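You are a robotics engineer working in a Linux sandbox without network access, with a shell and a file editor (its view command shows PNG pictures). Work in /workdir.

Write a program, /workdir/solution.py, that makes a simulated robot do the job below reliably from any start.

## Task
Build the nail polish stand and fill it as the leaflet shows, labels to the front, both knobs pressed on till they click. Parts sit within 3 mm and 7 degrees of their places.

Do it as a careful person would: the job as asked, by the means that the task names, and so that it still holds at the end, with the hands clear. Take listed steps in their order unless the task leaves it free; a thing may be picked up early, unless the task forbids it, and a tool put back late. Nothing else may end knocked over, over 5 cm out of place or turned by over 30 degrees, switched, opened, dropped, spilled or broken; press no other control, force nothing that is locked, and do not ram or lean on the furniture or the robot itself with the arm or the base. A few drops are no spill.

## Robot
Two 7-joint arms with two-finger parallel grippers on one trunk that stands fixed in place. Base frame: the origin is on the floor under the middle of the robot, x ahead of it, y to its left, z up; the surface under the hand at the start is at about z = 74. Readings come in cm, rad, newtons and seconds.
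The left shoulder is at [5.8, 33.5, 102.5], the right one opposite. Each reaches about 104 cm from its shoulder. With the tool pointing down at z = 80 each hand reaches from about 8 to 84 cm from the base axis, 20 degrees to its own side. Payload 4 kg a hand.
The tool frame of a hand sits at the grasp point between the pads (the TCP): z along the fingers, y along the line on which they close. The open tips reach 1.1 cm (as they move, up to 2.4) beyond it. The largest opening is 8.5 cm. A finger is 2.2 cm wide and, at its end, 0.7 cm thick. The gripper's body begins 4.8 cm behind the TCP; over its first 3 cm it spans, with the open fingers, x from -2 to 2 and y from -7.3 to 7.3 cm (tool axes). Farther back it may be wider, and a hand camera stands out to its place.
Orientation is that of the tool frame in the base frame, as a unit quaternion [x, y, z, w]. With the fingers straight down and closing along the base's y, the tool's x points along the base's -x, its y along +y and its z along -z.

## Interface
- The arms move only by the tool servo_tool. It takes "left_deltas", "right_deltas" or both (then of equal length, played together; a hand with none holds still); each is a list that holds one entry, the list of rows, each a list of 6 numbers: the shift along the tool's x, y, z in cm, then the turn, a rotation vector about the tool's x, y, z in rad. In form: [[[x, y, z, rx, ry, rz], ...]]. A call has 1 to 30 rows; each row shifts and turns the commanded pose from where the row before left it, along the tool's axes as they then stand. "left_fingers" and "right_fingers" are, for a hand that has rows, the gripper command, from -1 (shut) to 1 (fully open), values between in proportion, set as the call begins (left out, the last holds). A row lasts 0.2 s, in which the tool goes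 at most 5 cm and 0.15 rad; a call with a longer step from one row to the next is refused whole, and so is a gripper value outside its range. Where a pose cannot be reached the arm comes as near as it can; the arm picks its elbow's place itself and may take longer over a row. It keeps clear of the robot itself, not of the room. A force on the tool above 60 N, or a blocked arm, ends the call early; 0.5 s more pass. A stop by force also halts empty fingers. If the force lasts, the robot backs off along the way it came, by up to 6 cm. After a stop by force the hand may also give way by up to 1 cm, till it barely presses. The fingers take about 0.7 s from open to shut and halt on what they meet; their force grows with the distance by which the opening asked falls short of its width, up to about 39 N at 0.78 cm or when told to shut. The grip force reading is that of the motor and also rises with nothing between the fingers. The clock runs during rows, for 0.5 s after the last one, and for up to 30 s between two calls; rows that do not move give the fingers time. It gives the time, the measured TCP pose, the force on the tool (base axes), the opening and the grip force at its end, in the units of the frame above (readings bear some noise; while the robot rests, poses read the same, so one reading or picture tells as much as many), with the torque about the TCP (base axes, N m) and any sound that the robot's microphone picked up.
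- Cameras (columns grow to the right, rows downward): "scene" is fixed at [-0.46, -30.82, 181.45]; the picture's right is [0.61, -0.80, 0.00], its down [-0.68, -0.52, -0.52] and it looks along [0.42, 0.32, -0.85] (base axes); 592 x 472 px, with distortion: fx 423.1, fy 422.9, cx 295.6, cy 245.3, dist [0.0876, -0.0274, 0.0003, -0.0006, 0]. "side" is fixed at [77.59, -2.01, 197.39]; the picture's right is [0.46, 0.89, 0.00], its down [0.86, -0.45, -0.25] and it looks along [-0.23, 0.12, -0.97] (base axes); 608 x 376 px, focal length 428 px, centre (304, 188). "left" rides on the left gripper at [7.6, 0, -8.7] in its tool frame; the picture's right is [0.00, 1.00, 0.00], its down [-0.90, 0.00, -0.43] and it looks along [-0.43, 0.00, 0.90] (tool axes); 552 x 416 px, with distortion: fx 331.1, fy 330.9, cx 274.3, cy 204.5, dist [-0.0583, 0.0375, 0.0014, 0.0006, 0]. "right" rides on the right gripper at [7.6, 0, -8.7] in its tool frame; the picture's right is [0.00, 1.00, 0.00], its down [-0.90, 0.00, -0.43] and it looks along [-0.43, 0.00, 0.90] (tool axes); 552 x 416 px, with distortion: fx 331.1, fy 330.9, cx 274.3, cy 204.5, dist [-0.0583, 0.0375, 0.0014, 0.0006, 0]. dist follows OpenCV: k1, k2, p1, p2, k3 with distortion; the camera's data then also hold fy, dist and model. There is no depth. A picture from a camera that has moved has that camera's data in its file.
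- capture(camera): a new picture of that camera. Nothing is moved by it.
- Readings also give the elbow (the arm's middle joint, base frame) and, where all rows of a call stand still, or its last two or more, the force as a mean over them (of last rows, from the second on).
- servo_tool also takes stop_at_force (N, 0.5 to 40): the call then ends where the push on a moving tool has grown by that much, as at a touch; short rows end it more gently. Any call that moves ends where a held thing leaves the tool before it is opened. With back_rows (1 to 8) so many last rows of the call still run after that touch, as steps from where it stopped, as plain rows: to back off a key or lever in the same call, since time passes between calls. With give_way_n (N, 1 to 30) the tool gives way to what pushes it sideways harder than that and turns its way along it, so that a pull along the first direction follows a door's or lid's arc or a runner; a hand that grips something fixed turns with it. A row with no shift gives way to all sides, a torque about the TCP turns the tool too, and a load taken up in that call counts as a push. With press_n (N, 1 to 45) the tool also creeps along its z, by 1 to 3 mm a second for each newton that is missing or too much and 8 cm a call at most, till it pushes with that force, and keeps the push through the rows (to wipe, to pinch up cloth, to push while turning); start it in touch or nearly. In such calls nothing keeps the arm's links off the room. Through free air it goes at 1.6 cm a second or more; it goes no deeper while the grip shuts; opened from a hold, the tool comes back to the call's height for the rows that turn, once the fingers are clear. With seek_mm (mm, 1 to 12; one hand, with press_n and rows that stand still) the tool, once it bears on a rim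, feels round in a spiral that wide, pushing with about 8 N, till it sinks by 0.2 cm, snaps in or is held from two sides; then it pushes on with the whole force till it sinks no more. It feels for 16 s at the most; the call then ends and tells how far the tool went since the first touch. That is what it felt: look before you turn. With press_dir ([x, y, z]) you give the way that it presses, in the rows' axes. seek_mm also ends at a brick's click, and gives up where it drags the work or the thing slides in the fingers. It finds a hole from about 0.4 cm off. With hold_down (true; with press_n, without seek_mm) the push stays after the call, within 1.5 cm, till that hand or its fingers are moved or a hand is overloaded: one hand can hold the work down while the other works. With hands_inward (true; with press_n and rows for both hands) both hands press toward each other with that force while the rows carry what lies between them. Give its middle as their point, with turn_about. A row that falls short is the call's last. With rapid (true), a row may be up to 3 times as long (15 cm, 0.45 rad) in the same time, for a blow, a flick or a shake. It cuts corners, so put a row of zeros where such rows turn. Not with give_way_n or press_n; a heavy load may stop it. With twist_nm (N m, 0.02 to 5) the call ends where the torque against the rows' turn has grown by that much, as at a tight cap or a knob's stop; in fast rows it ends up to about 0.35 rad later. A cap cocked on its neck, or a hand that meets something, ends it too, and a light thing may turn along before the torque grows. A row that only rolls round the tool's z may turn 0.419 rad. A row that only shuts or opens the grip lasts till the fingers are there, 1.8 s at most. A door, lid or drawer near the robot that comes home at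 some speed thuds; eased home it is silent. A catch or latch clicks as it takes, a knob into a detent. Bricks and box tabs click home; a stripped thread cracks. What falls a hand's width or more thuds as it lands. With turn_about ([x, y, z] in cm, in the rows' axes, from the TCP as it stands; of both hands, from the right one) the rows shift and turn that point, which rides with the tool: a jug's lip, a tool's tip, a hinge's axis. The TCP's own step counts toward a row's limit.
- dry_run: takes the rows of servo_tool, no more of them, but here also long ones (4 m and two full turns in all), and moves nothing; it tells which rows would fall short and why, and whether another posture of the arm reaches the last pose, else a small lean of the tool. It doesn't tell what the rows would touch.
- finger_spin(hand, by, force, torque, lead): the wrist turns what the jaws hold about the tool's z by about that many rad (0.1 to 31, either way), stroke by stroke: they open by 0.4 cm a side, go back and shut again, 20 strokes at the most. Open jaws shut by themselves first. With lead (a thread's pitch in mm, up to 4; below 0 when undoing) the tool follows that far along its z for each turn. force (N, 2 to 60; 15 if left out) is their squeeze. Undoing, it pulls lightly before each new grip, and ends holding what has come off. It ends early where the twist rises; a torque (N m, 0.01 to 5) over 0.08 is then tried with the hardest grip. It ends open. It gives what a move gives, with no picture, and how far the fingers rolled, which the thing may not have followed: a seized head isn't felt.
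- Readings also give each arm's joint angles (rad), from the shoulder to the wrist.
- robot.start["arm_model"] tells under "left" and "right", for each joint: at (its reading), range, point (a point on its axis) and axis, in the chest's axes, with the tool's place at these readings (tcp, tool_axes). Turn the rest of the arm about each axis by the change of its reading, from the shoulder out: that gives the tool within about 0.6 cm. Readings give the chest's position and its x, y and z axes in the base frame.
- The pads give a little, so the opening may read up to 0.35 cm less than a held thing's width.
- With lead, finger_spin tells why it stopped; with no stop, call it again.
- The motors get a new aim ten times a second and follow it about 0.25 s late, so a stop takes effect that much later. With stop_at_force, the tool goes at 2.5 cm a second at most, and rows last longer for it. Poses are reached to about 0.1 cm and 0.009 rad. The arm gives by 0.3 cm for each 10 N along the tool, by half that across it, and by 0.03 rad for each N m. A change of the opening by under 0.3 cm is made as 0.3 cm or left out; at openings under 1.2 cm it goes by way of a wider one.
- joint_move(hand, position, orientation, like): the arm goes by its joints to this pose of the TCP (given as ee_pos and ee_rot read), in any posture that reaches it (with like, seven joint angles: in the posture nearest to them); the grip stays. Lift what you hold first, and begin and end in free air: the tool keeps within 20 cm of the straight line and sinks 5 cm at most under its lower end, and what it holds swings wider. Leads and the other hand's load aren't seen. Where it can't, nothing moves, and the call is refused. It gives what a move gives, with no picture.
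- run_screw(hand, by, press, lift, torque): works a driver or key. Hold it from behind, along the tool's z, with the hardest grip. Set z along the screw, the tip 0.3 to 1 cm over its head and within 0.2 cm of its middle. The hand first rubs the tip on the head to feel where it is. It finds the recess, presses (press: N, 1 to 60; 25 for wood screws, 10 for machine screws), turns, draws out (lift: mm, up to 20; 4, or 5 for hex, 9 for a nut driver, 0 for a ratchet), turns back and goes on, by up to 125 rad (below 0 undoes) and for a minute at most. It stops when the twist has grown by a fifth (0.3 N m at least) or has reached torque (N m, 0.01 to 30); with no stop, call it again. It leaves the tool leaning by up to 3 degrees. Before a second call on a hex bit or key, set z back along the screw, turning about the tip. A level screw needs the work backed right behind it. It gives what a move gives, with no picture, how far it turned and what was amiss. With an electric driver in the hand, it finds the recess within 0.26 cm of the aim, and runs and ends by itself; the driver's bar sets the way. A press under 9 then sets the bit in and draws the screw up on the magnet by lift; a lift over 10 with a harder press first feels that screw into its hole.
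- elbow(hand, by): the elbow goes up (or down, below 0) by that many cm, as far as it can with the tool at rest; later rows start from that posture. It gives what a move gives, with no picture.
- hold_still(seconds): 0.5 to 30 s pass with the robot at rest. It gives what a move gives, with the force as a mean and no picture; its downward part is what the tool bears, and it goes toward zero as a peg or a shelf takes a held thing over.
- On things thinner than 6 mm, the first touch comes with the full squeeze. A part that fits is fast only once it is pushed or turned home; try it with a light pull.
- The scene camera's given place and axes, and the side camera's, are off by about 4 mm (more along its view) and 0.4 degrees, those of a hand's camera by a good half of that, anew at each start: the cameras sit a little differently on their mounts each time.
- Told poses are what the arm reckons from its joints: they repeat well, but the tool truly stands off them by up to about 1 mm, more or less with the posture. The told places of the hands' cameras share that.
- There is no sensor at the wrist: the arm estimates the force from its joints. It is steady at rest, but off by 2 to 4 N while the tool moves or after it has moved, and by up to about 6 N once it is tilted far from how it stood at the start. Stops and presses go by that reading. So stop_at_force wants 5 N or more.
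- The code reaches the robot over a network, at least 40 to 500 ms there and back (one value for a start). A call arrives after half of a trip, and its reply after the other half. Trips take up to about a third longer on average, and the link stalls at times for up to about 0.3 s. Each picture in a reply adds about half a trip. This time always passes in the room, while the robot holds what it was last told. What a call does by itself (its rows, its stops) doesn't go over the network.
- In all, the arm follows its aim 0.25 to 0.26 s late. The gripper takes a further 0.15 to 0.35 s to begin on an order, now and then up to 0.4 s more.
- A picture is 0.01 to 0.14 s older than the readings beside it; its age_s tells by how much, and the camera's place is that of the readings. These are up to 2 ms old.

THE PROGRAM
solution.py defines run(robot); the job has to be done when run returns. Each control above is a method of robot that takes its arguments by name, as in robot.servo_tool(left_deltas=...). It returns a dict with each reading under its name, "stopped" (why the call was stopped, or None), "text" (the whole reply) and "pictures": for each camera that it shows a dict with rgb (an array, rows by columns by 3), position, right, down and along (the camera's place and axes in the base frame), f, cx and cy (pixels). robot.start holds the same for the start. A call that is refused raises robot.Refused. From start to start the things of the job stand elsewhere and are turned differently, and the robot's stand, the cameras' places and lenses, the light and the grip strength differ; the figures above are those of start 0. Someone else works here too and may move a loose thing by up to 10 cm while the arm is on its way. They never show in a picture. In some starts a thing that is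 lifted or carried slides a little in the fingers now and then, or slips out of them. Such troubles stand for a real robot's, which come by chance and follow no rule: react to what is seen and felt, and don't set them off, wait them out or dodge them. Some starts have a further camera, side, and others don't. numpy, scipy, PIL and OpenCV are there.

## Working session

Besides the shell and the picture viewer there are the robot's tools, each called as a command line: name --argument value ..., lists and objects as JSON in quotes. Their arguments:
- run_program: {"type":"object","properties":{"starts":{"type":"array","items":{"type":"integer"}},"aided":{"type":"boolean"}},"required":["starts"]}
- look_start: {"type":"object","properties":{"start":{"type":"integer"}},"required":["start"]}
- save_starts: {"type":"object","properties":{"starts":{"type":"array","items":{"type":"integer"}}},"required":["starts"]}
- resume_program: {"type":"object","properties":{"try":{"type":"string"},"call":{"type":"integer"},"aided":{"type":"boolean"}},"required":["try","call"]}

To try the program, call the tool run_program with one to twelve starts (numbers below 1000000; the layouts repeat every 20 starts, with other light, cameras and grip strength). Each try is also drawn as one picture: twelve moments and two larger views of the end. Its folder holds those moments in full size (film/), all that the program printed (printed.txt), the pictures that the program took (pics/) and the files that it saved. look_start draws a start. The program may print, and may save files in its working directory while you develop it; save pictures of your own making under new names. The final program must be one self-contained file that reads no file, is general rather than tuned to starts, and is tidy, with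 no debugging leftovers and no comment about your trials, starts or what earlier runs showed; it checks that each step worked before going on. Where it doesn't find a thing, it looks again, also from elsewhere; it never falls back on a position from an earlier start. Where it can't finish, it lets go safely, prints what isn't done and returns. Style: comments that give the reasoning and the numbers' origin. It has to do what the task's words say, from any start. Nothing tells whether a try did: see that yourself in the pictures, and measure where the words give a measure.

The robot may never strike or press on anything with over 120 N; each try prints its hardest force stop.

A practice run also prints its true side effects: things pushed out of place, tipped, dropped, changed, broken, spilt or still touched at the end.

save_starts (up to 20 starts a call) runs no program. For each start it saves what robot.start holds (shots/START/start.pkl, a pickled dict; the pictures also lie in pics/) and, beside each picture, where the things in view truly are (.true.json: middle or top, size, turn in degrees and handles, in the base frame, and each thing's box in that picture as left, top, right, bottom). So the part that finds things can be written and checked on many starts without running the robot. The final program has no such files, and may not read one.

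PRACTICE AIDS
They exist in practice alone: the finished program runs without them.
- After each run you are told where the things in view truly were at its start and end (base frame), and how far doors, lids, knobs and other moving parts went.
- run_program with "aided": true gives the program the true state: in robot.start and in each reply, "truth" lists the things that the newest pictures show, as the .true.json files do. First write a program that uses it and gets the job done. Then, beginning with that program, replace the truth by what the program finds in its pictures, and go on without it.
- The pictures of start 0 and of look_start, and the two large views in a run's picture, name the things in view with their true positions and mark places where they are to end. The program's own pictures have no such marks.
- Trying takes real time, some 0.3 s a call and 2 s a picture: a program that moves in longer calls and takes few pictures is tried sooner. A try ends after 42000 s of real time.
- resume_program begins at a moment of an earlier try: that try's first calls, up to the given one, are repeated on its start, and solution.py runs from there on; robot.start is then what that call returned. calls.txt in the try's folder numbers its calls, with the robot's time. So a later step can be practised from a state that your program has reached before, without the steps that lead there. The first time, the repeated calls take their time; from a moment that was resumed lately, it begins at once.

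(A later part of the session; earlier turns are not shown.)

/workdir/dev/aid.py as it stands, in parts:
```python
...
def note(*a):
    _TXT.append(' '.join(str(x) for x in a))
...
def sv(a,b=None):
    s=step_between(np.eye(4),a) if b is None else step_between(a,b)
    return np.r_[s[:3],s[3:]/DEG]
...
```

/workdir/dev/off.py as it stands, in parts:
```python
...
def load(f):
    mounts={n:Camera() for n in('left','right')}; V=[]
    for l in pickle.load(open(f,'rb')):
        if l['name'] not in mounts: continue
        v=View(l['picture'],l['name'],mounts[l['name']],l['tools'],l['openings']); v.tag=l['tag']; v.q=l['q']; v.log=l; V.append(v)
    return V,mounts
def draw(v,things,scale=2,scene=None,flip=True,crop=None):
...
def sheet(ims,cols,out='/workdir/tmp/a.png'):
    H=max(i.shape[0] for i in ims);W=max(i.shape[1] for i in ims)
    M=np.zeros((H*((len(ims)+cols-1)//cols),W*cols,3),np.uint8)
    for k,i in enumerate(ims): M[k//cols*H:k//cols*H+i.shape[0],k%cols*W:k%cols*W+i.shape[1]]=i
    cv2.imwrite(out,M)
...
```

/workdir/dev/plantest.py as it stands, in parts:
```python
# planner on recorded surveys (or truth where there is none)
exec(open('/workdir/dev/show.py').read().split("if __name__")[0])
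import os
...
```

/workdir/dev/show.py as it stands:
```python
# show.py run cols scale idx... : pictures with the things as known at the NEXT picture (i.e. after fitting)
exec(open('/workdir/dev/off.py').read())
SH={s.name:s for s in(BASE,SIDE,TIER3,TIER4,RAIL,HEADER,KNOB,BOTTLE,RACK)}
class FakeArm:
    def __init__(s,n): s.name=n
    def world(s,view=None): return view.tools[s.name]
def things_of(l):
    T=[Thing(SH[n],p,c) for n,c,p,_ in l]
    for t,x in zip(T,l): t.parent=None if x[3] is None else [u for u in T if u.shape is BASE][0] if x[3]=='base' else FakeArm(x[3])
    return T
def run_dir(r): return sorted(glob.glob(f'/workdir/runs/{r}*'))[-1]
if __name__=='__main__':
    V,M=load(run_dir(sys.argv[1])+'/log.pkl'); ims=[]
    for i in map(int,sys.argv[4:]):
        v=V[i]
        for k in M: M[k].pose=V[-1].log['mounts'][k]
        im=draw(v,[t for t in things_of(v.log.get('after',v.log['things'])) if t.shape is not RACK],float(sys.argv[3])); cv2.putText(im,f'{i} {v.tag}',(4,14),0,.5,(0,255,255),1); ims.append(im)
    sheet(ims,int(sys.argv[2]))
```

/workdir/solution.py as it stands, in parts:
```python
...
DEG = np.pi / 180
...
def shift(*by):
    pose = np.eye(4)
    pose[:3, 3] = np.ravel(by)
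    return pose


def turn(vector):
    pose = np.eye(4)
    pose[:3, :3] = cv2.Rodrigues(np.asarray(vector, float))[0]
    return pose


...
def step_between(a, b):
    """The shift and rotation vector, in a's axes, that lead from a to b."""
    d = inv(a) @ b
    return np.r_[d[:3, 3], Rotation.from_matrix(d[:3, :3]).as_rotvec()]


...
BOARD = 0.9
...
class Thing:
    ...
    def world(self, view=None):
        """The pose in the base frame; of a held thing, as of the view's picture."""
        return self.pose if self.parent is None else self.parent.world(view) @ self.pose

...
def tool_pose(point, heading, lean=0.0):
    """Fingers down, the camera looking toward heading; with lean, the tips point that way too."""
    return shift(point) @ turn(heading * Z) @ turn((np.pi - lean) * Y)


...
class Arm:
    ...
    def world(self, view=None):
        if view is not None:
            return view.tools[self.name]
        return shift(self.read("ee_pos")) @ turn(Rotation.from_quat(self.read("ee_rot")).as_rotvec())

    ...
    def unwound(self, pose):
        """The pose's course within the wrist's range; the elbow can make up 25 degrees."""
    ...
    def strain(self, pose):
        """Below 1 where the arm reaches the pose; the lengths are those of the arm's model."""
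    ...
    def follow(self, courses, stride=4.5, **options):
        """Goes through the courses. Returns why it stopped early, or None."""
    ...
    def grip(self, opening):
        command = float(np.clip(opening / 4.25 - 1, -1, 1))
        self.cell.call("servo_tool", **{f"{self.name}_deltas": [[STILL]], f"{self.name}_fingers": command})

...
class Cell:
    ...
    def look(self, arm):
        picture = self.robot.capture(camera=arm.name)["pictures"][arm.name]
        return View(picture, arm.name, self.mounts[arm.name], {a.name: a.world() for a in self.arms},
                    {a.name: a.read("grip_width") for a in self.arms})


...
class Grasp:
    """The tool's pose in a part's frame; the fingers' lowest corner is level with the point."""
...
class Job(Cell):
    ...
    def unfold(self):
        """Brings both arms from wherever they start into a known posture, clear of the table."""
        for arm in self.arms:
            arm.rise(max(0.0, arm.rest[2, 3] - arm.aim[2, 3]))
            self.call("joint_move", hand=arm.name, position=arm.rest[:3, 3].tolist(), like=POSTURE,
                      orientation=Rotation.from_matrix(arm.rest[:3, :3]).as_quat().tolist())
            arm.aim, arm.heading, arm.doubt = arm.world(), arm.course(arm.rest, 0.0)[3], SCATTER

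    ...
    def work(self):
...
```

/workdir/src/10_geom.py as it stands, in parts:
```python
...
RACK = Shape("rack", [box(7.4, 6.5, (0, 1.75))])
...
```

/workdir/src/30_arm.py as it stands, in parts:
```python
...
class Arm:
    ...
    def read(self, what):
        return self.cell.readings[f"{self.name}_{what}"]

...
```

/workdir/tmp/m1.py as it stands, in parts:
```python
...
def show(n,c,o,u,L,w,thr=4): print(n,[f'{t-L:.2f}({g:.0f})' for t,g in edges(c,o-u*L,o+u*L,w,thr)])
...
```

run_program --starts '[0,41,42,46,54,57]'

```text
start 0: the program ran to its end; ended at 357 s after 188 calls; force stops 0; side effects: ps brown is still touched; picture: runs/014_start0/film.png
truly, at the start (base frame, cm): stand base middle [53.7, 6.0, 74.6], turned -87.0 degrees; stepped side middle [55.8, 23.0, 85.4], turned -86.0 degrees; stepped side middle [55.5, 27.0, 85.4], turned -86.0 degrees; back rail middle [55.0, 31.5, 77.0], turned 4.0 degrees; header sign middle [51.6, 46.1, 75.7], turned -170.0 degrees; three-well tier middle [45.1, -23.8, 74.7], turned -95.0 degrees; sealed polish middle [33.0, -35.2, 77.8], turned -105.0 degrees; sealed polish middle [37.2, -24.6, 77.8], turned -78.0 degrees; sealed polish middle [32.4, -14.3, 77.8], turned 90.0 degrees; four-well tier middle [64.8, -31.1, 74.7], turned 93.0 degrees; sealed polish middle [37.1, -11.6, 77.8], turned -92.0 degrees; sealed polish middle [34.8, 0.2, 77.8], turned 121.0 degrees; sealed polish middle [37.5, -32.5, 77.8], turned -85.0 degrees; sealed polish middle [31.9, -29.1, 77.8], turned -95.0 degrees; three-well tier middle [56.4, -22.5, 74.7], turned 86.0 degrees; sealed polish middle [39.8, -2.8, 77.8], turned -89.0 degrees
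truly, at the end (base frame, cm): stand base middle [53.8, 6.0, 74.6], turned -87.0 degrees; stepped side middle [54.4, -3.5, 84.8], turned -87.0 degrees; stepped side middle [53.5, 15.5, 84.8], turned -87.0 degrees; back rail middle [60.2, 6.3, 85.2], turned 93.0 degrees; header sign middle [51.6, 46.1, 75.7], turned -170.0 degrees; three-well tier middle [56.7, 6.1, 84.1], turned -87.0 degrees; sealed polish middle [33.0, -35.2, 77.8], turned -105.0 degrees; sealed polish middle [37.2, -24.6, 77.8], turned -78.0 degrees; sealed polish middle [32.4, -14.3, 77.8], turned 90.0 degrees; four-well tier middle [52.2, 5.9, 81.1], turned 93.0 degrees; sealed polish middle [37.1, -11.6, 77.8], turned -92.0 degrees; sealed polish middle [34.8, 0.2, 77.8], turned 121.0 degrees; sealed polish middle [37.5, -32.5, 77.8], turned -85.0 degrees; sealed polish middle [31.9, -29.1, 77.8], turned -95.0 degrees; three-well tier middle [47.6, 5.7, 78.1], turned 93.0 degrees; sealed polish middle [56.5, 10.6, 88.7], turned -89.0 degrees
ne 1244, in work
    self.insert(self.fetch(seat), seat)
    ~~~~~~~~~~~^^^^^^^^^^^^^^^^^^^^^^^^
  File "solution.py", line 1212, in insert
    self.align(arm, seat)
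    ~~~~~~~~~~^^^^^^^^^^^
  File "solution.py", line 1200, in align
    raise Trouble(stopped)
<run_path>.Trouble: the arm fell short

start 41: the program ran to its end; ended at 440 s after 238 calls; force stops 0; side effects: ps black is still touched; picture: runs/014_start41/film.png
truly, at the start (base frame, cm): stand base middle [51.1, -6.2, 74.6], turned -99.0 degrees; stepped side middle [42.3, 12.6, 85.4], turned -86.0 degrees; stepped side middle [42.0, 16.6, 85.4], turned -86.0 degrees; back rail middle [41.5, 21.1, 77.0], turned 4.0 degrees; header sign middle [42.0, 42.3, 75.7], turned 79.0 degrees; three-well tier middle [40.5, -35.7, 74.7], turned -87.0 degrees; sealed polish middle [27.5, -40.3, 77.8], turned -2.0 degrees; sealed polish middle [32.4, -33.8, 77.8], turned -168.0 degrees; sealed polish middle [24.8, -22.0, 77.8], turned -91.0 degrees; four-well tier middle [60.4, -37.2, 74.7], turned -91.0 degrees; sealed polish middle [32.5, -23.8, 77.8], turned -76.0 degrees; sealed polish middle [34.3, -10.7, 77.8], turned -97.0 degrees; sealed polish middle [34.2, -43.6, 77.8], turned -102.0 degrees; sealed polish middle [24.8, -33.6, 77.8], turned -81.0 degrees; three-well tier middle [50.4, -37.8, 74.7], turned -92.0 degrees; sealed polish middle [35.8, -4.0, 77.8], turned -124.0 degrees
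truly, at the end (base frame, cm): stand base middle [51.1, -6.2, 74.6], turned -99.0 degrees; stepped side middle [49.9, -15.7, 84.8], turned -99.0 degrees; stepped side middle [52.8, 3.1, 84.8], turned -99.0 degrees; back rail middle [57.5, -7.2, 85.2], turned -99.0 degrees; header sign middle [42.0, 42.3, 75.7], turned 79.0 degrees; three-well tier middle [45.0, -5.3, 78.1], turned -99.0 degrees; sealed polish middle [27.5, -40.3, 77.8], turned -2.0 degrees; sealed polish middle [32.4, -33.8, 77.8], turned -168.0 degrees; sealed polish middle [24.8, -22.0, 77.8], turned -91.0 degrees; four-well tier middle [49.6, -6.0, 81.1], turned -99.0 degrees; sealed polish middle [32.5, -23.8, 77.8], turned -76.0 degrees; sealed polish middle [34.3, -10.7, 77.8], turned -97.0 degrees; sealed polish middle [34.2, -43.6, 77.8], turned -102.0 degrees; sealed polish middle [24.8, -33.6, 77.8], turned -81.0 degrees; three-well tier middle [54.1, -6.7, 84.1], turned -99.0 degrees; sealed polish middle [54.7, -2.1, 87.8], turned -98.0 degrees
robot).work()
    ~~~~~~~~~~~~~~~^^
  File "solution.py", line 1244, in work
    self.insert(self.fetch(seat), seat)
    ~~~~~~~~~~~^^^^^^^^^^^^^^^^^^^^^^^^
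  File "solution.py", line 1229, in insert
    raise Trouble(f"the {seat} does not go in")
<run_path>.Trouble: the black bottle does not go in

start 42: the program ran to its end; ended at 425 s after 226 calls; force stops 0; side effects: none; picture: runs/014_start42/film.png
truly, at the start (base frame, cm): stand base middle [54.2, 5.1, 74.6], turned -102.0 degrees; stepped side middle [56.3, 24.3, 85.4], turned -81.0 degrees; stepped side middle [55.7, 28.2, 85.4], turned -81.0 degrees; back rail middle [54.8, 32.6, 77.0], turned 9.0 degrees; header sign middle [43.8, 48.6, 75.7], turned 160.0 degrees; three-well tier middle [45.6, -27.4, 74.7], turned -82.0 degrees; sealed polish middle [30.9, -31.5, 77.8], turned -59.0 degrees; sealed polish middle [38.7, -25.0, 77.8], turned -85.0 degrees; sealed polish middle [34.0, -10.4, 77.8], turned -71.0 degrees; four-well tier middle [65.1, -25.9, 74.7], turned -83.0 degrees; sealed polish middle [47.2, -12.0, 77.8], turned -82.0 degrees; sealed polish middle [39.1, 5.8, 77.8], turned 65.0 degrees; sealed polish middle [36.4, -34.5, 77.8], turned -66.0 degrees; sealed polish middle [31.0, -26.1, 77.8], turned -111.0 degrees; three-well tier middle [55.0, -27.9, 74.7], turned -89.0 degrees; sealed polish middle [31.3, -1.0, 77.8], turned -109.0 degrees
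truly, at the end (base frame, cm): stand base middle [54.2, 5.1, 74.6], turned -102.0 degrees; stepped side middle [52.4, -4.2, 84.8], turned -102.0 degrees; stepped side middle [56.4, 14.3, 84.8], turned -102.0 degrees; back rail middle [60.5, 3.8, 85.2], turned 78.0 degrees; header sign middle [43.8, 48.6, 75.7], turned 160.0 degrees; three-well tier middle [48.2, 6.4, 78.1], turned -102.0 degrees; sealed polish middle [30.9, -31.5, 77.8], turned -59.0 degrees; sealed polish middle [38.7, -25.0, 77.8], turned -85.0 degrees; sealed polish middle [34.0, -10.4, 77.8], turned -71.0 degrees; four-well tier middle [52.7, 5.4, 81.1], turned -102.0 degrees; sealed polish middle [54.1, 12.1, 84.8], turned -101.0 degrees; sealed polish middle [43.1, 2.9, 77.4], turned 34.0 degrees; sealed polish middle [36.4, -34.5, 77.8], turned -66.0 degrees; sealed polish middle [31.0, -26.1, 77.8], turned -111.0 degrees; three-well tier middle [57.2, 4.5, 84.1], turned -102.0 degrees; sealed polish middle [58.2, 9.0, 87.8], turned -102.0 degrees
arm.travel(self.hover_over(seat) @ inv(thing.pose))
    ~~~~~~~~~~^^^^^^^^^^^^^^^^^^^^^^^^^^^^^^^^^^^^^^^^^
  File "solution.py", line 867, in travel
    raise Trouble(stopped)
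<run_path>.Trouble: stopped in row 9 (left hand): the held thing left the tool; the commanded pose is now the measured one

start 46: the program ran to its end; ended at 313 s after 154 calls; force stops 0; side effects: ps tier1 is still touched; picture: runs/014_start46/film.png
truly, at the start (base frame, cm): stand base middle [52.9, -7.7, 74.6], turned -96.0 degrees; stepped side middle [53.3, 12.1, 85.4], turned -82.0 degrees; stepped side middle [52.7, 16.1, 85.4], turned -82.0 degrees; back rail middle [51.9, 20.5, 77.0], turned 8.0 degrees; header sign middle [55.4, 31.8, 75.7], turned -155.0 degrees; three-well tier middle [46.5, -36.3, 74.7], turned -87.0 degrees; sealed polish middle [32.1, -46.1, 77.8], turned -109.0 degrees; sealed polish middle [37.7, -35.3, 77.8], turned -82.0 degrees; sealed polish middle [32.8, -20.1, 77.8], turned -86.0 degrees; four-well tier middle [60.6, -34.1, 74.7], turned -93.0 degrees; sealed polish middle [38.0, -22.2, 77.8], turned -78.0 degrees; sealed polish middle [33.7, -5.5, 77.8], turned 0.0 degrees; sealed polish middle [39.6, -41.2, 77.8], turned -79.0 degrees; sealed polish middle [30.8, -35.4, 77.8], turned -87.0 degrees; three-well tier middle [53.6, -34.2, 74.7], turned -87.0 degrees; sealed polish middle [38.2, -14.8, 77.8], turned -101.0 degrees
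truly, at the end (base frame, cm): stand base middle [52.9, -7.7, 74.6], turned -96.0 degrees; stepped side middle [52.2, -17.2, 84.8], turned -96.0 degrees; stepped side middle [54.1, 1.7, 84.8], turned -96.0 degrees; back rail middle [51.9, 20.5, 77.0], turned 8.0 degrees; header sign middle [55.4, 31.8, 75.7], turned -155.0 degrees; three-well tier middle [46.8, -7.1, 78.1], turned -96.0 degrees; sealed polish middle [32.1, -46.1, 77.8], turned -109.0 degrees; sealed polish middle [37.7, -35.3, 77.8], turned -82.0 degrees; sealed polish middle [32.8, -20.1, 77.8], turned -86.0 degrees; four-well tier middle [50.8, -13.3, 85.8], turned -96.0 degrees; sealed polish middle [38.0, -22.2, 77.8], turned -78.0 degrees; sealed polish middle [33.7, -5.5, 77.8], turned 0.0 degrees; sealed polish middle [39.6, -41.2, 77.8], turned -79.0 degrees; sealed polish middle [30.8, -35.4, 77.8], turned -87.0 degrees; three-well tier middle [53.6, -34.2, 74.7], turned -87.0 degrees; sealed polish middle [38.2, -14.8, 77.8], turned -101.0 degrees
bot).work()
    ~~~~~~~~~~~~~~~^^
  File "solution.py", line 1244, in work
    self.insert(self.fetch(seat), seat)
    ~~~~~~~~~~~^^^^^^^^^^^^^^^^^^^^^^^^
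  File "solution.py", line 1229, in insert
    raise Trouble(f"the {seat} does not go in")
<run_path>.Trouble: the four-well tier does not go in

start 54: the program ran to its end; ended at 706 s after 398 calls; force stops 0; side effects: none; picture: runs/014_start54/film.png
truly, at the start (base frame, cm): stand base middle [60.1, 6.8, 74.6], turned -92.0 degrees; stepped side middle [56.1, 25.5, 85.4], turned -89.0 degrees; stepped side middle [56.0, 29.5, 85.4], turned -89.0 degrees; back rail middle [55.8, 34.0, 77.0], turned 1.0 degrees; header sign middle [52.7, 43.3, 75.7], turned 176.0 degrees; three-well tier middle [50.6, -24.8, 74.7], turned -88.0 degrees; sealed polish middle [38.9, -33.0, 77.8], turned -101.0 degrees; sealed polish middle [43.1, -26.5, 77.8], turned -80.0 degrees; sealed polish middle [43.1, -1.6, 77.8], turned -89.0 degrees; four-well tier middle [74.8, -17.3, 74.7], turned -88.0 degrees; sealed polish middle [40.4, -14.2, 77.8], turned -53.0 degrees; sealed polish middle [41.9, 6.1, 77.8], turned -117.0 degrees; sealed polish middle [43.7, -33.8, 77.8], turned -69.0 degrees; sealed polish middle [35.6, -27.1, 77.8], turned -101.0 degrees; three-well tier middle [58.0, -24.9, 74.7], turned -94.0 degrees; sealed polish middle [42.0, -8.2, 77.8], turned -56.0 degrees
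truly, at the end (base frame, cm): stand base middle [60.1, 6.8, 74.6], turned -91.0 degrees; stepped side middle [60.1, -2.7, 84.8], turned -91.0 degrees; stepped side middle [60.6, 16.3, 84.8], turned -91.0 degrees; back rail middle [66.5, 6.7, 85.2], turned 89.0 degrees; header sign middle [68.0, 6.6, 92.9], turned -91.0 degrees; three-well tier middle [63.2, 6.8, 84.1], turned -91.0 degrees; sealed polish middle [54.1, 11.7, 81.8], turned -92.0 degrees; sealed polish middle [54.0, 7.0, 81.8], turned -92.0 degrees; sealed polish middle [53.9, 2.5, 81.8], turned -92.0 degrees; four-well tier middle [58.6, 6.9, 81.1], turned -91.0 degrees; sealed polish middle [58.8, 13.8, 84.8], turned -90.0 degrees; sealed polish middle [58.7, 9.2, 84.8], turned -91.0 degrees; sealed polish middle [58.5, 4.6, 84.8], turned -90.0 degrees; sealed polish middle [58.5, 0.1, 84.8], turned -91.0 degrees; three-well tier middle [54.0, 7.0, 78.1], turned -91.0 degrees; sealed polish middle [63.3, 11.4, 87.8], turned -93.0 degrees

  File "solution.py", line 1125, in fetch
    self.make_way(arm)
    ~~~~~~~~~~~~~^^^^^
  File "solution.py", line 1028, in make_way
    other.travel(other.rest)
    ~~~~~~~~~~~~^^^^^^^^^^^^
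  File "solution.py", line 867, in travel
    raise Trouble(stopped)
<run_path>.Trouble: the arm fell short

start 57: the program ran to its end; ended at 670 s after 351 calls; force stops 0; side effects: none; picture: runs/014_start57/film.png
truly, at the start (base frame, cm): stand base middle [52.0, 5.7, 74.6], turned -4.0 degrees; stepped side middle [51.5, 25.9, 85.4], turned -96.0 degrees; stepped side middle [51.9, 29.9, 85.4], turned -96.0 degrees; back rail middle [52.2, 34.4, 77.0], turned -6.0 degrees; header sign middle [48.3, 40.4, 75.7], turned -2.0 degrees; three-well tier middle [42.3, -28.0, 74.7], turned -84.0 degrees; sealed polish middle [27.1, -35.1, 77.8], turned -79.0 degrees; sealed polish middle [34.2, -23.8, 77.8], turned -76.0 degrees; sealed polish middle [28.0, -2.3, 77.8], turned -155.0 degrees; four-well tier middle [58.1, -21.8, 74.7], turned -81.0 degrees; sealed polish middle [35.3, -11.5, 77.8], turned 12.0 degrees; sealed polish middle [34.6, 1.4, 77.8], turned -71.0 degrees; sealed polish middle [33.1, -29.1, 77.8], turned -71.0 degrees; sealed polish middle [26.1, -26.0, 77.8], turned -70.0 degrees; three-well tier middle [49.6, -23.5, 74.7], turned -90.0 degrees; sealed polish middle [25.6, 5.0, 77.8], turned -83.0 degrees
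truly, at the end (base frame, cm): stand base middle [52.0, 5.7, 74.6], turned -4.0 degrees; stepped side middle [42.5, 6.2, 84.8], turned 175.0 degrees; stepped side middle [61.4, 4.7, 84.8], turned 175.0 degrees; back rail middle [51.5, -0.7, 85.2], turned -5.0 degrees; header sign middle [48.5, 35.3, 76.6], turned -5.0 degrees; three-well tier middle [51.7, 2.7, 84.1], turned -4.0 degrees; sealed polish middle [57.0, 11.5, 81.8], turned 176.0 degrees; sealed polish middle [52.4, 11.9, 81.8], turned 175.0 degrees; sealed polish middle [47.9, 12.2, 81.8], turned 176.0 degrees; four-well tier middle [52.1, 7.3, 81.1], turned -4.0 degrees; sealed polish middle [58.9, 6.8, 84.8], turned 175.0 degrees; sealed polish middle [54.3, 7.2, 84.8], turned 174.0 degrees; sealed polish middle [49.7, 7.4, 84.8], turned 175.0 degrees; sealed polish middle [45.2, 7.9, 84.8], turned 175.0 degrees; three-well tier middle [52.5, 11.8, 78.1], turned -4.0 degrees; sealed polish middle [56.3, 2.4, 87.8], turned 176.0 degrees
arm.travel(self.hover_over(seat) @ inv(thing.pose))
    ~~~~~~~~~~^^^^^^^^^^^^^^^^^^^^^^^^^^^^^^^^^^^^^^^^^
  File "solution.py", line 867, in travel
    raise Trouble(stopped)
<run_path>.Trouble: stopped in row 8 (left hand): the held thing left the tool; the commanded pose is now the measured one
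```

```bash
cd /workdir; for s in 0 41 42 46 54 57; do echo "--- $s"; grep PLACED runs/014_start$s/notes.txt | sed 's/PLACED //; s/ bottle//; s/-well tier//' | awk '{printf "%s:%s ",$1,($2 ~ /^[0-9]+$/)?$2:$3}'; echo; grep -c align runs/014_start$s/notes.txt; done; echo; sed -n '/== brown/,/Traceback/p' runs/014_start0/notes.txt | cut -c1-170;  echo; sed -n '/== header/,/Traceback/p' runs/014_start54/notes.txt | cut -c1-170
```

```text
--- 0
side:1 side:0 three:0 four:0 three:0 back:0 
41
--- 41
side:0 side:0 three:0 four:0 three:0 back:0 brown:0 grey:0 
49
--- 42
side:0 side:0 three:0 four:0 three:0 back:0 brown:0 grey:0 black:0 green:0 
27
--- 46
side:0 side:0 three:0 
41
--- 54
side:0 side:0 three:0 four:0 three:0 back:0 brown:0 grey:0 black:0 green:0 blue:0 purple:0 pink:0 red:0 orange:0 yellow:0 header:1 knob:0 
78
--- 57
side:0 side:0 three:0 four:0 three:0 back:0 brown:0 grey:0 black:0 green:0 blue:0 purple:0 pink:0 red:1 orange:0 yellow:1 
50

== brown bottle
faces [-4.062  0.000 -3.903  0.000]
  pic 40 left fetch
pre left 0.98 [ 0.009  0.025 -0.013 -0.004 -0.003  0.340] grasp [ 0.000 -0.000  6.816] [-0.000  0.000 -1.000] 3.3
faces [ 4.651 -3.905  0.000 -4.065]
grip 1.44 38.7 [-0.019 -0.011  0.026 -0.311 -0.039  0.049] [-0.011  0.009 -0.020] [-0.8, -0.1, 2.9]
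  pic 41 left measure
  stand [0.940 0.910 0.980 0.890 0.950 0.920 0.910] [ 0.027 -0.019  0.003  0.059] lean [ 0.190 -0.031]
  load 0.5 [ 0.026 -0.049  0.013  0.772  0.004  1.034] -7.8
    align 0.139 [-0.101 -0.025 -0.460  0.128 -0.210 -0.377]
    align 0.205 [-0.177 -0.052 -0.360  0.117 -0.096 -0.376]
    align 0.104 [-0.101 -0.026 -0.380 -0.008  0.004 -0.032]
    align 0.134 [-0.128 -0.042 -0.370 -0.008  0.004 -0.032]
    align 0.139 [-0.130 -0.033 -0.350  0.106  0.017 -0.260]
    align 0.118 [-0.138 -0.046 -0.280  0.198  0.254 -0.030]
    align 0.148 [-0.128 -0.044 -0.270  0.117 -0.099 -0.033]
    align 0.123 [-0.089 -0.036 -0.270  0.128 -0.214  0.079]
    align 0.139 [-0.118 -0.042 -0.250  0.117 -0.100  0.081]
    align 0.127 [-0.118 -0.043 -0.230  0.106  0.016 -0.146]
    align 0.08 [-0.057 -0.040 -0.260  0.003 -0.113  0.195]
    align 0.163 [-0.132 -0.025 -0.240  0.128 -0.213 -0.035]
    align 0.137 [-0.128 -0.045 -0.220 -0.122 -0.005 -0.260]
    align 0.037 [-0.061 -0.022 -0.210 -0.030  0.232 -0.030]
  ! 354.2 follow stopped in row 5 (left hand): the force on the tool changed by as much as was asked; the commanded pose now lies on the row's line, as far along as the t
lowered stopped in row 5 (left ha [0.013 0.278 1.371 0.015 0.277 1.367] [ -1.800  -1.400 -12.400] [-0.09, 0.02, 0.06]
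  pic 42 left measure
  stand [0.960 0.950 0.990 0.920 0.950 0.890 0.000] [ 0.012 -0.026  0.007  0.032] lean [ 0.225 -0.038]
  load 0.54 [ 0.040 -0.008  0.021 -0.250  0.182  4.801] -7.7
SEEN [-0.051  0.250  1.330 -0.178  0.387  1.379]
  pic 43 left measure
  stand [0.920 0.960 0.990 0.930 0.940 0.990 0.000] [-0.024  0.015  0.008 -0.039] lean [ 0.236 -0.089]
  load 0.54 [ 0.044  0.013  0.024 -0.344  0.050  4.739] -7.6
Traceback (most recent call last):

== header
  pic 78 left fetch
pre left 0.99 [ 0.038 -0.026 -0.038 -0.003  0.045 -0.010] grasp [-1.970  0.000  3.817] [ 0.259  0.000 -0.966] 3.4000000000000004
grip 1.6 27.5 [-0.028 -0.025  0.050 -0.197 -0.110  0.069] [-0.003  0.000 -0.010] [-0.2, -0.8, 0.3]
  pic 79 left measure
  stand [0.810 0.800 0.940 0.950 0.940 0.000 0.000] [-0.082  0.023  0.014 -0.024] lean [ 0.571 -0.185]
  load 0.87 [ 0.108 -0.029 -0.005 -0.040  0.064  0.115] 
    align 0.065 [ 0.064 -0.025  0.044  0.102  0.231  0.161]
    align 0.067 [ 0.023  0.016  0.044 -0.265 -0.087 -0.117]
    align 0.036 [-0.030 -0.003 -0.035 -0.064 -0.249  0.183]
    align 0.07 [-0.081 -0.022 -0.031  0.037  0.070 -0.320]
    align 0.044 [-0.042  0.047 -0.010  0.238 -0.093 -0.020]
    align 0.048 [-0.010 -0.054  0.043 -0.079  0.233  0.022]
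    align 0.074 [-0.048  0.057  0.043  0.180 -0.011  0.151]
    align 0.046 [-0.039 -0.043  0.009 -0.084 -0.089  0.022]
    align 0.055 [-0.044  0.037  0.062 -0.071  0.061  0.104]
    align 0.072 [-0.066 -0.042  0.027  0.008 -0.020  0.093]
    align 0.031 [-0.022 -0.013 -0.006 -0.004 -0.170  0.011]
  ! 636.1 follow stopped in row 7 (left hand): the force on the tool changed by as much as was asked; the commanded pose now lies on the row's line, as far along as the t
lowered stopped in row 7 (left ha [0.071 0.025 4.255 0.071 0.028 4.199] [-0.400  0.800  0.000] [-0.09, -0.05, -0.12]
  pic 80 left measure
  stand [0.860 0.000 0.920 0.940 0.960 0.000 0.000] [-0.033  0.005  0.038  0.020] lean [ 0.508 -0.185]
  load 0.84 [ 0.093 -0.080 -0.136 -0.223  0.781  0.338] 
SEEN [ 0.070 -0.023  4.211  0.071  0.005  4.391]
  pic 81 left measure
  stand [0.830 0.000 0.940 0.940 0.940 0.000 0.000] [-0.038  0.006  0.043 -0.067] lean [ 0.410 -0.185]
  load 0.84 [ 0.070 -0.054 -0.065 -0.101  0.203  0.232] 
    align 0.064 [-0.064 -0.012 -0.044 -0.125 -0.212 -0.042]
    align 0.075 [0.029 0.066 0.024 0.143 0.187 0.086]
    align 0.046 [ 0.059  0.026  0.099 -0.099  0.109  0.118]
    align 0.064 [-0.055  0.008  0.026  0.220 -0.055  0.076]
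    align 0.038 [ 0.038  0.046  0.022  0.199 -0.056 -0.085]
lowered  [ 0.020  0.038 -0.140  0.020  0.028 -0.158] [ 0.200 -1.800 -0.100] [0.13, 0.01, 0.09]
  pic 82 left measure
  stand [0.000 0.720 0.920 0.860 0.900 0.980 0.000] [0.009 0.020 0.009 0.131] lean [ 0.410 -0.353]
  load 0.98 [ 0.025 -0.039  0.023 -0.005  0.300  0.177] 
SEEN [ 0.120  0.003 -0.235  0.120  0.024 -0.224]
  pic 83 left insert
  stand [0.850 0.850 0.940 0.730 0.960 0.980 0.980 0.000] [-0.007 -0.026 -0.029 -0.058] lean [ 0.348 -0.331]
PLACED header 1 0.98 [ 0.003  0.100 -0.039 -0.077  0.302 -0.053] 654.1
== knob
  pic 84 right fetch
pre right 0.92 [-0.064 -0.029  0.002  0.001  0.004 -3.074] grasp [-0.232  0.402  2.847] [ 0.129 -0.224 -0.966] 4.0
grip 2.12 27.5 [-0.022 -0.027  0.004 -0.001  0.143  0.178] [-0.003  0.000 -0.010] [-0.3, -0.3, 1.3]
  pic 85 right measure
  stand [0.950 0.950 0.860 0.920 0.960 0.970 0.860 0.890] [ 0.141 -0.100  0.005 -0.028] lean [ 0.265 -0.228]
  load 0.63 [ 0.012 -0.036  0.005  0.002 -0.012 -0.000] 
    align 0.059 [-0.076  0.036 -0.028  0.094 -0.006 -0.255]
    align 0.04 [-0.052  0.010  0.007 -0.112 -0.065 -0.116]
    align 0.034 [-0.032  0.019  0.012  0.210 -0.226  0.206]
    align 0.015 [-0.029 -0.003  0.021 -0.206  0.284 -0.188]
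lowered  [-0.055  0.014  0.075 -0.055  0.014  0.075] [-1.200  0.300 -0.500] [0.04, -0.25, 0.0]
  pic 86 right measure
  stand [0.970 0.880 0.500 0.900 0.860 0.940 0.960 0.890] [ 0.018  0.015 -0.008  0.019] lean [ 0.272 -0.202]
  load 0.63 [ 0.031 -0.052 -0.003  0.006 -0.009  0.000] 
SEEN [-0.035 -0.039  0.089 -0.035 -0.039  0.089]
  ! 693.8 insert stopped in row 12 (right hand): the arm was blocked (hand on something outside); the commanded pose is now the measured one {'heard': 'snap'}
['clock: 693.8', 'right_ee_pos: [68.73, -2.39, 97.17]', 'right_ee_rot: [-0.24, 0.96, 0.026, 0.143]', 'right_force: [-5.3, -1.3, 1.2]', 'right_mean force: [-4.4, -2.66, 29
  pic 87 right measure
  stand [0.340 0.660 0.000 0.250 0.320 0.300 0.150 0.860] [-0.083  0.050 -0.038 -0.116] lean [0.360 0.452]
  load 0.85 [-0.287 -0.026 -0.013 -0.001  0.014  0.000] 
PRESSED [-0.875  1.596 -0.242 -0.875  1.596 -0.242]
  pic 88 right insert
  stand [0.960 0.870 0.000 0.760 0.950 0.960 0.970 0.800] [ 0.064 -0.061  0.033  0.276] lean [ 0.378 -0.248]
PLACED knob 0 0.92 [ 0.045  0.102  0.017  0.142  0.054 -0.011] 699.2
== knob
Traceback (most recent call last):
```

```bash
cd /workdir && sed -n '/== black/,/Traceback/p' runs/014_start41/notes.txt | grep -v -e align -e stand | head -24 | cut -c1-150;  echo; sed -n '/== four/,/Traceback/p' runs/014_start46/notes.txt | grep -v -e align -e stand | head -18 | cut -c1-150; echo; sed -n '/== blue/,/Traceback/p' runs/014_start42/notes.txt | cut -c1-150;  echo; sed -n '/== header/,/Traceback/p' runs/014_start57/notes.txt | cut -c1-150
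```

```text
== black bottle
faces [ 0.000 -2.726 -1.696  0.000]
  pic 46 right fetch
pre right 0.98 [-0.054 -0.004 -0.006 -0.013  0.064  0.240] grasp [0.041 0.313 6.971] [-0.023 -0.172 -0.985] 3.3
faces [ 3.041  0.000 -2.731 -1.687]
grip 1.44 36.4 [ 0.017  0.100  0.040  0.102  0.039 -0.128] [-0.008 -0.001 -0.012] [-1.7, 0.4, 0.5]
  pic 47 right measure
  load 0.67 [-0.019  0.046 -0.045 -0.033 -2.831  1.028] 0.0
  ! 402.2 follow stopped in row 6 (right hand): the force on the tool changed by as much as was asked; the commanded pose now lies on the row's line, 
lowered stopped in row 6 (right h [-0.067  0.084  0.919 -0.061  0.078  0.911] [-0.300 -0.600  1.500] [-0.06, -0.19, -0.19]
  pic 48 right measure
  load 0.76 [-0.036  0.063 -0.008  0.133 -2.132  0.939] -0.1
SEEN [-0.048  0.027  0.891 -0.037  0.016  0.907]
  pic 49 right measure
  load 0.73 [-0.039  0.069 -0.027  0.478 -2.547  1.401] 0.1
  ! 408.6 follow stopped in row 6 (right hand): the force on the tool changed by as much as was asked; the commanded pose now lies on the row's line, 
lowered stopped in row 6 (right h [-0.029  0.075  0.941 -0.019  0.064  0.941] [0.100 0.400 0.500] [-0.11, -0.16, -0.1]
  pic 50 right measure
  load 0.74 [-0.050  0.039 -0.017  0.297 -1.795  0.575] 0.0
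SEEN [-0.082  0.041  0.922 -0.042  0.002  0.961]
  pic 51 right measure
  load 0.69 [ 0.019  0.030 -0.013  0.504 -2.044  0.777] -0.0
  ! 416.5 follow stopped in row 6 (right hand): the force on the tool changed by as much as was asked; the commanded pose now lies on the row's line, 
lowered stopped in row 6 (right h [-0.023  0.007  0.900 -0.026  0.010  0.895] [-0.500 -0.100  0.700] [-0.13, -0.25, -0.2]

== four-well tier
  pic 26 right fetch
pre right 0.99 [ 0.072 -0.003  0.047  0.164 -0.204 -0.030] grasp [ 1.500 -0.000  2.376] [-0.000  0.000 -1.000] 6.2
grip 4.44 23.8 [ 0.030  0.043  0.071  0.155 -0.049  0.131] [-0.000 -0.010 -0.060] [2.1, -0.9, 0.8]
  pic 27 right measure
  load 0.35 [-0.151  0.038 -0.022  0.008 -0.865  0.267] 
lowered  [-0.018 -0.072  0.215 -0.017 -0.058  0.063] [-0.800 -1.800  2.200] [0.24, 0.18, 0.02]
  pic 28 right measure
  load 0.33 [ 0.204  0.068  0.024 -1.045  2.903 -1.579] 
SEEN [-0.438  0.346 -0.559 -0.397 -0.252  0.529]
  pic 29 right measure
  load 0.3 [ 0.069  0.011  0.026 -0.479 -2.013 -0.731] 
lowered  [ 0.011 -0.013  0.134  0.012  0.022  0.019] [0.800 0.000 3.400] [0.14, 0.35, -0.14]
  pic 30 right measure
  load 0.32 [ 0.198  0.021  0.011 -0.771  2.530 -1.924] 
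SEEN [-0.206  0.221 -0.740 -0.151 -0.127  0.656]
  pic 31 right measure
  load 0.38 [-0.024  0.034  0.002 -0.198 -5.477 -0.601] 

== blue bottle
faces [-3.211  0.000 -1.325  0.610]
  pic 54 left fetch
pre left 0.91 [ 0.076  0.063 -0.017  0.129 -0.084  0.539] grasp [-0.000 -0.000  6.816] [ 0.000  0.000 -1.000] 3.3
faces [ 5.070 -3.231  0.000 -1.522]
grip 1.43 25.8 [-0.009  0.023  0.087 -0.053  0.061  0.199] [0.000 0.000 0.000] [1.3, -0.8, 0.5]
  ! 424.8 follow stopped in row 9 (left hand): the held thing left the tool; the commanded pose is now the measured one 
Traceback (most recent call last):

== header
  pic 82 left fetch
pre left 0.99 [-0.020 -0.086  0.046 -0.000  0.145 -0.099] grasp [-1.500  0.000  3.615] [ 0.000  0.000 -1.000] 2.8
grip 1.6 25.4 [ 0.086  0.095 -0.002  0.272  0.207 -0.094] [-0.069  0.022 -0.030] [0.8, 0.3, 2.7]
  ! 669.7 follow stopped in row 8 (left hand): the held thing left the tool; the commanded pose is now the measured one 
Traceback (most recent call last):
```

```bash
cd /workdir && cat > dev/show2.py <<'E'
# show2.py cols scale run:idx ... : overlay with the things as known at the NEXT picture if 'n' is appended
exec(open('/workdir/dev/show.py').read().split("if __name__")[0])
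C={}; ims=[]
for a in sys.argv[3:]:
    r,i=a.split(':'); nxt=i.endswith('n'); raw=i.endswith('r'); i=int(i.rstrip('nr'))
    if r not in C: C[r]=load(run_dir(r.replace('_','_start'))+'/log.pkl')
    V,M=C[r]
    for k in M: M[k].pose=V[-1].log['mounts'][k]
    im=draw(V[i],[] if raw else [t for t in things_of(V[i+nxt].log['things']) if t.shape is not RACK],float(sys.argv[2])); cv2.putText(im,f'{a} {V[i].tag}',(4,14),0,.5,(0,255,255),1); ims.append(im)
sheet(ims,int(sys.argv[1]))
E
python3 dev/show2.py 3 0.95 014_0:41n 014_41:48n 014_46:27r 014_54:79n 014_54:85n 014_54:88r; grep -n "clock: 693" runs/014_start54/notes.txt | cut -c1-900; tail -8 runs/014_start54/calls.txt; head -12 runs/014_start54/calls.txt
```

```text
392:['clock: 693.8', 'right_ee_pos: [68.73, -2.39, 97.17]', 'right_ee_rot: [-0.24, 0.96, 0.026, 0.143]', 'right_force: [-5.3, -1.3, 1.2]', 'right_mean force: [-4.4, -2.66, 29.37]', 'right_moment: [-0.24, -0.11, -0.13]', 'right_grip_width: 2.12', 'right_grasp_force: 27.7', 'right_joint angles: [0.157, 0.915, -0.82, 0.929, 0.726, 1.23, 2.827]', 'right_elbow: [38.72, -28.61, 128.5]', "right joints allow a turn about the tool's z of: [6.283, -0.349]", 'heard: snap', 'stops so far: 1', 'stopped in row 12 (right hand): the arm was blocked (hand on something outside); the commanded pose is now the measured one']
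391 690.1 s capture
392 693.8 s servo_tool
393 693.9 s capture
394 696.1 s servo_tool
395 697.7 s servo_tool
396 699.2 s servo_tool
397 699.3 s capture
398 705.7 s servo_tool
1 1.4 s servo_tool
2 5.0 s joint_move
3 5.9 s servo_tool
4 8.3 s joint_move
5 11.3 s servo_tool
6 11.4 s capture
7 14.6 s servo_tool
8 14.7 s capture
9 17.9 s servo_tool
10 17.9 s capture
11 22.5 s servo_tool
12 22.6 s capture
```

View /workdir/tmp/a.png

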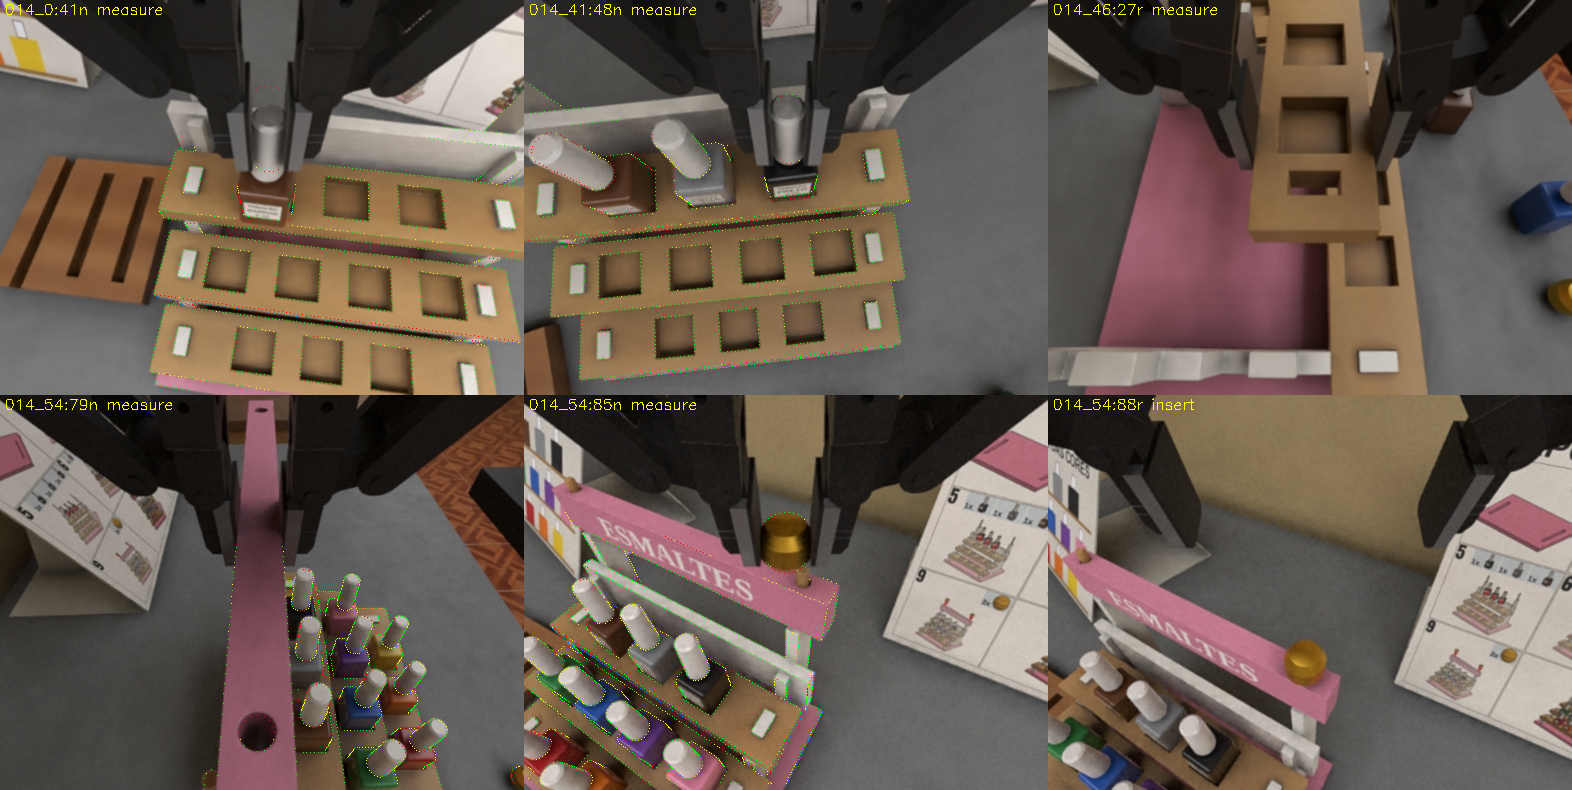

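```bash
cd /workdir
cat > dev/x_hand.py <<'E'
def _work(s):
    s.unfold(); L,R=s.arms
    note([j['range'] for j in s.robot.start['arm_model']['left']['joints']] if 'joints' in s.robot.start['arm_model']['left'] else s.robot.start['arm_model']['left'])
    def dry(a,*poses):
        P=[a.aim,*poses]; r=s.robot.dry_run(**{a.name+'_deltas':[[step_between(p,q).tolist() for p,q in zip(P,P[1:])]]}); note('DRY',{k:v for k,v in r.items()})
    dry(L,tool_pose((45,10,100),0),tool_pose((45,10,80),0))
    dry(L,tool_pose((45,10,100),0),tool_pose((85,0,100),0),tool_pose((45,10,100),0),tool_pose((45,10,100),-2.))
    def go(a,p):
        r=a.follow([a.unwound(p)]); note(a.name,r,sv(p,a.world()),a.read('joint angles'),a.read('force'),s.readings['text'].split('\n')[-1][:200] if r else '')
    C=np.array([45,0,105.])
    for tilt,hl,hr,offs,w in((45,180,0,(9,7,6,5,4.5),(5,2.7)),(90,180,0,(7,5,3),(4.4,6.2))):
        L.grip(w[0]); R.grip(w[1])
        pl=lambda d,b=0:shift(C+X*d/2)@turn(-tilt*DEG*X)@tool_pose((0,0,1.5+b),hl*DEG)
        pr=lambda d,b=0:shift(C-X*d/2)@turn(tilt*DEG*X)@tool_pose((0,0,2+b),hr*DEG)
        note('tilt',tilt); go(L,pl(offs[0])); go(R,pr(offs[0],8)); s.look(R)
        for d in offs: note(d); go(R,shift(X*(offs[0]-d)/2)@pr(d))
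        s.look(R); s.look(L); go(R,pr(offs[0],10)); go(R,R.rest); go(L,L.rest)
    # side: left holds the post, right takes the top step
    L.grip(2.07); R.grip(2.5)
    S=shift(C+Z*3)@turn(45*DEG*X)@turn(-90*DEG*Z)@shift(0,-5,-12)
    for h in(1,):
        pl=S@shift(0,7.865,15.5)@turn(-90*DEG*Y)@tool_pose((0,0,2),180*DEG)
        note('side',pl[:3,2]); go(L,pl)
        for lean in(30,20,10):
            g=S@Grasp(BOARD,(0,2.6,7.3),90,lean).pose; go(R,g@shift(0,0,-14)); go(R,g); s.look(R); go(R,g@shift(0,0,-14))
    go(R,R.rest); go(L,L.rest)
    # large leans at table height + 20
    for h in(0,-60,-120,-180,-240,-300):
        for lean in(45,-45):
            p=tool_pose((40,-15,97),h*DEG,lean*DEG); note('lean',h,lean,round(R.strain(p),2)); go(R,p)
Job.work=_work
E
cat src/*.py dev/aid.py dev/x_hand.py > solution.py
```

```text
(no output)
```

run_program --starts '[14]'

```text
start 14: the program ran to its end; ended at 146 s after 63 calls; force stops 0; side effects: none; picture: runs/015_start14/film.png
truly, at the start (base frame, cm): stand base middle [60.1, 6.8, 74.6], turned -92.0 degrees; stepped side middle [56.1, 25.5, 85.4], turned -89.0 degrees; stepped side middle [56.0, 29.5, 85.4], turned -89.0 degrees; back rail middle [55.8, 34.0, 77.0], turned 1.0 degrees; header sign middle [52.7, 43.3, 75.7], turned 176.0 degrees; three-well tier middle [50.6, -24.8, 74.7], turned -88.0 degrees; sealed polish middle [38.9, -33.0, 77.8], turned -101.0 degrees; sealed polish middle [43.1, -26.5, 77.8], turned -80.0 degrees; sealed polish middle [43.1, -1.6, 77.8], turned -89.0 degrees; four-well tier middle [74.8, -17.3, 74.7], turned -88.0 degrees; sealed polish middle [40.4, -14.2, 77.8], turned -53.0 degrees; sealed polish middle [41.9, 6.1, 77.8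], turned -117.0 degrees; sealed polish middle [43.7, -33.8, 77.8], turned -69.0 degrees; sealed polish middle [35.6, -27.1, 77.8], turned -101.0 degrees; three-well tier middle [58.0, -24.9, 74.7], turned -94.0 degrees; sealed polish middle [42.0, -8.2, 77.8], turned -56.0 degrees
truly, at the end (base frame, cm): stand base middle [60.1, 6.8, 74.6], turned -92.0 degrees; stepped side middle [56.1, 25.5, 85.4], turned -89.0 degrees; stepped side middle [56.0, 29.5, 85.4], turned -89.0 degrees; back rail middle [55.8, 34.0, 77.0], turned 1.0 degrees; header sign middle [52.7, 43.3, 75.7], turned 176.0 degrees; three-well tier middle [50.6, -24.8, 74.7], turned -88.0 degrees; sealed polish middle [38.9, -33.0, 77.8], turned -101.0 degrees; sealed polish middle [43.1, -26.5, 77.8], turned -80.0 degrees; sealed polish middle [43.1, -1.6, 77.8], turned -89.0 degrees; four-well tier middle [74.8, -17.3, 74.7], turned -88.0 degrees; sealed polish middle [40.4, -14.2, 77.8], turned -53.0 degrees; sealed polish middle [41.9, 6.1, 77.8], turned -117.0 degrees; sealed polish middle [43.7, -33.8, 77.8], turned -69.0 degrees; sealed polish middle [35.6, -27.1, 77.8], turned -101.0 degrees; three-well tier middle [58.0, -24.9, 74.7], turned -94.0 degrees; sealed polish middle [42.0, -8.2, 77.8], turned -56.0 degrees
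```

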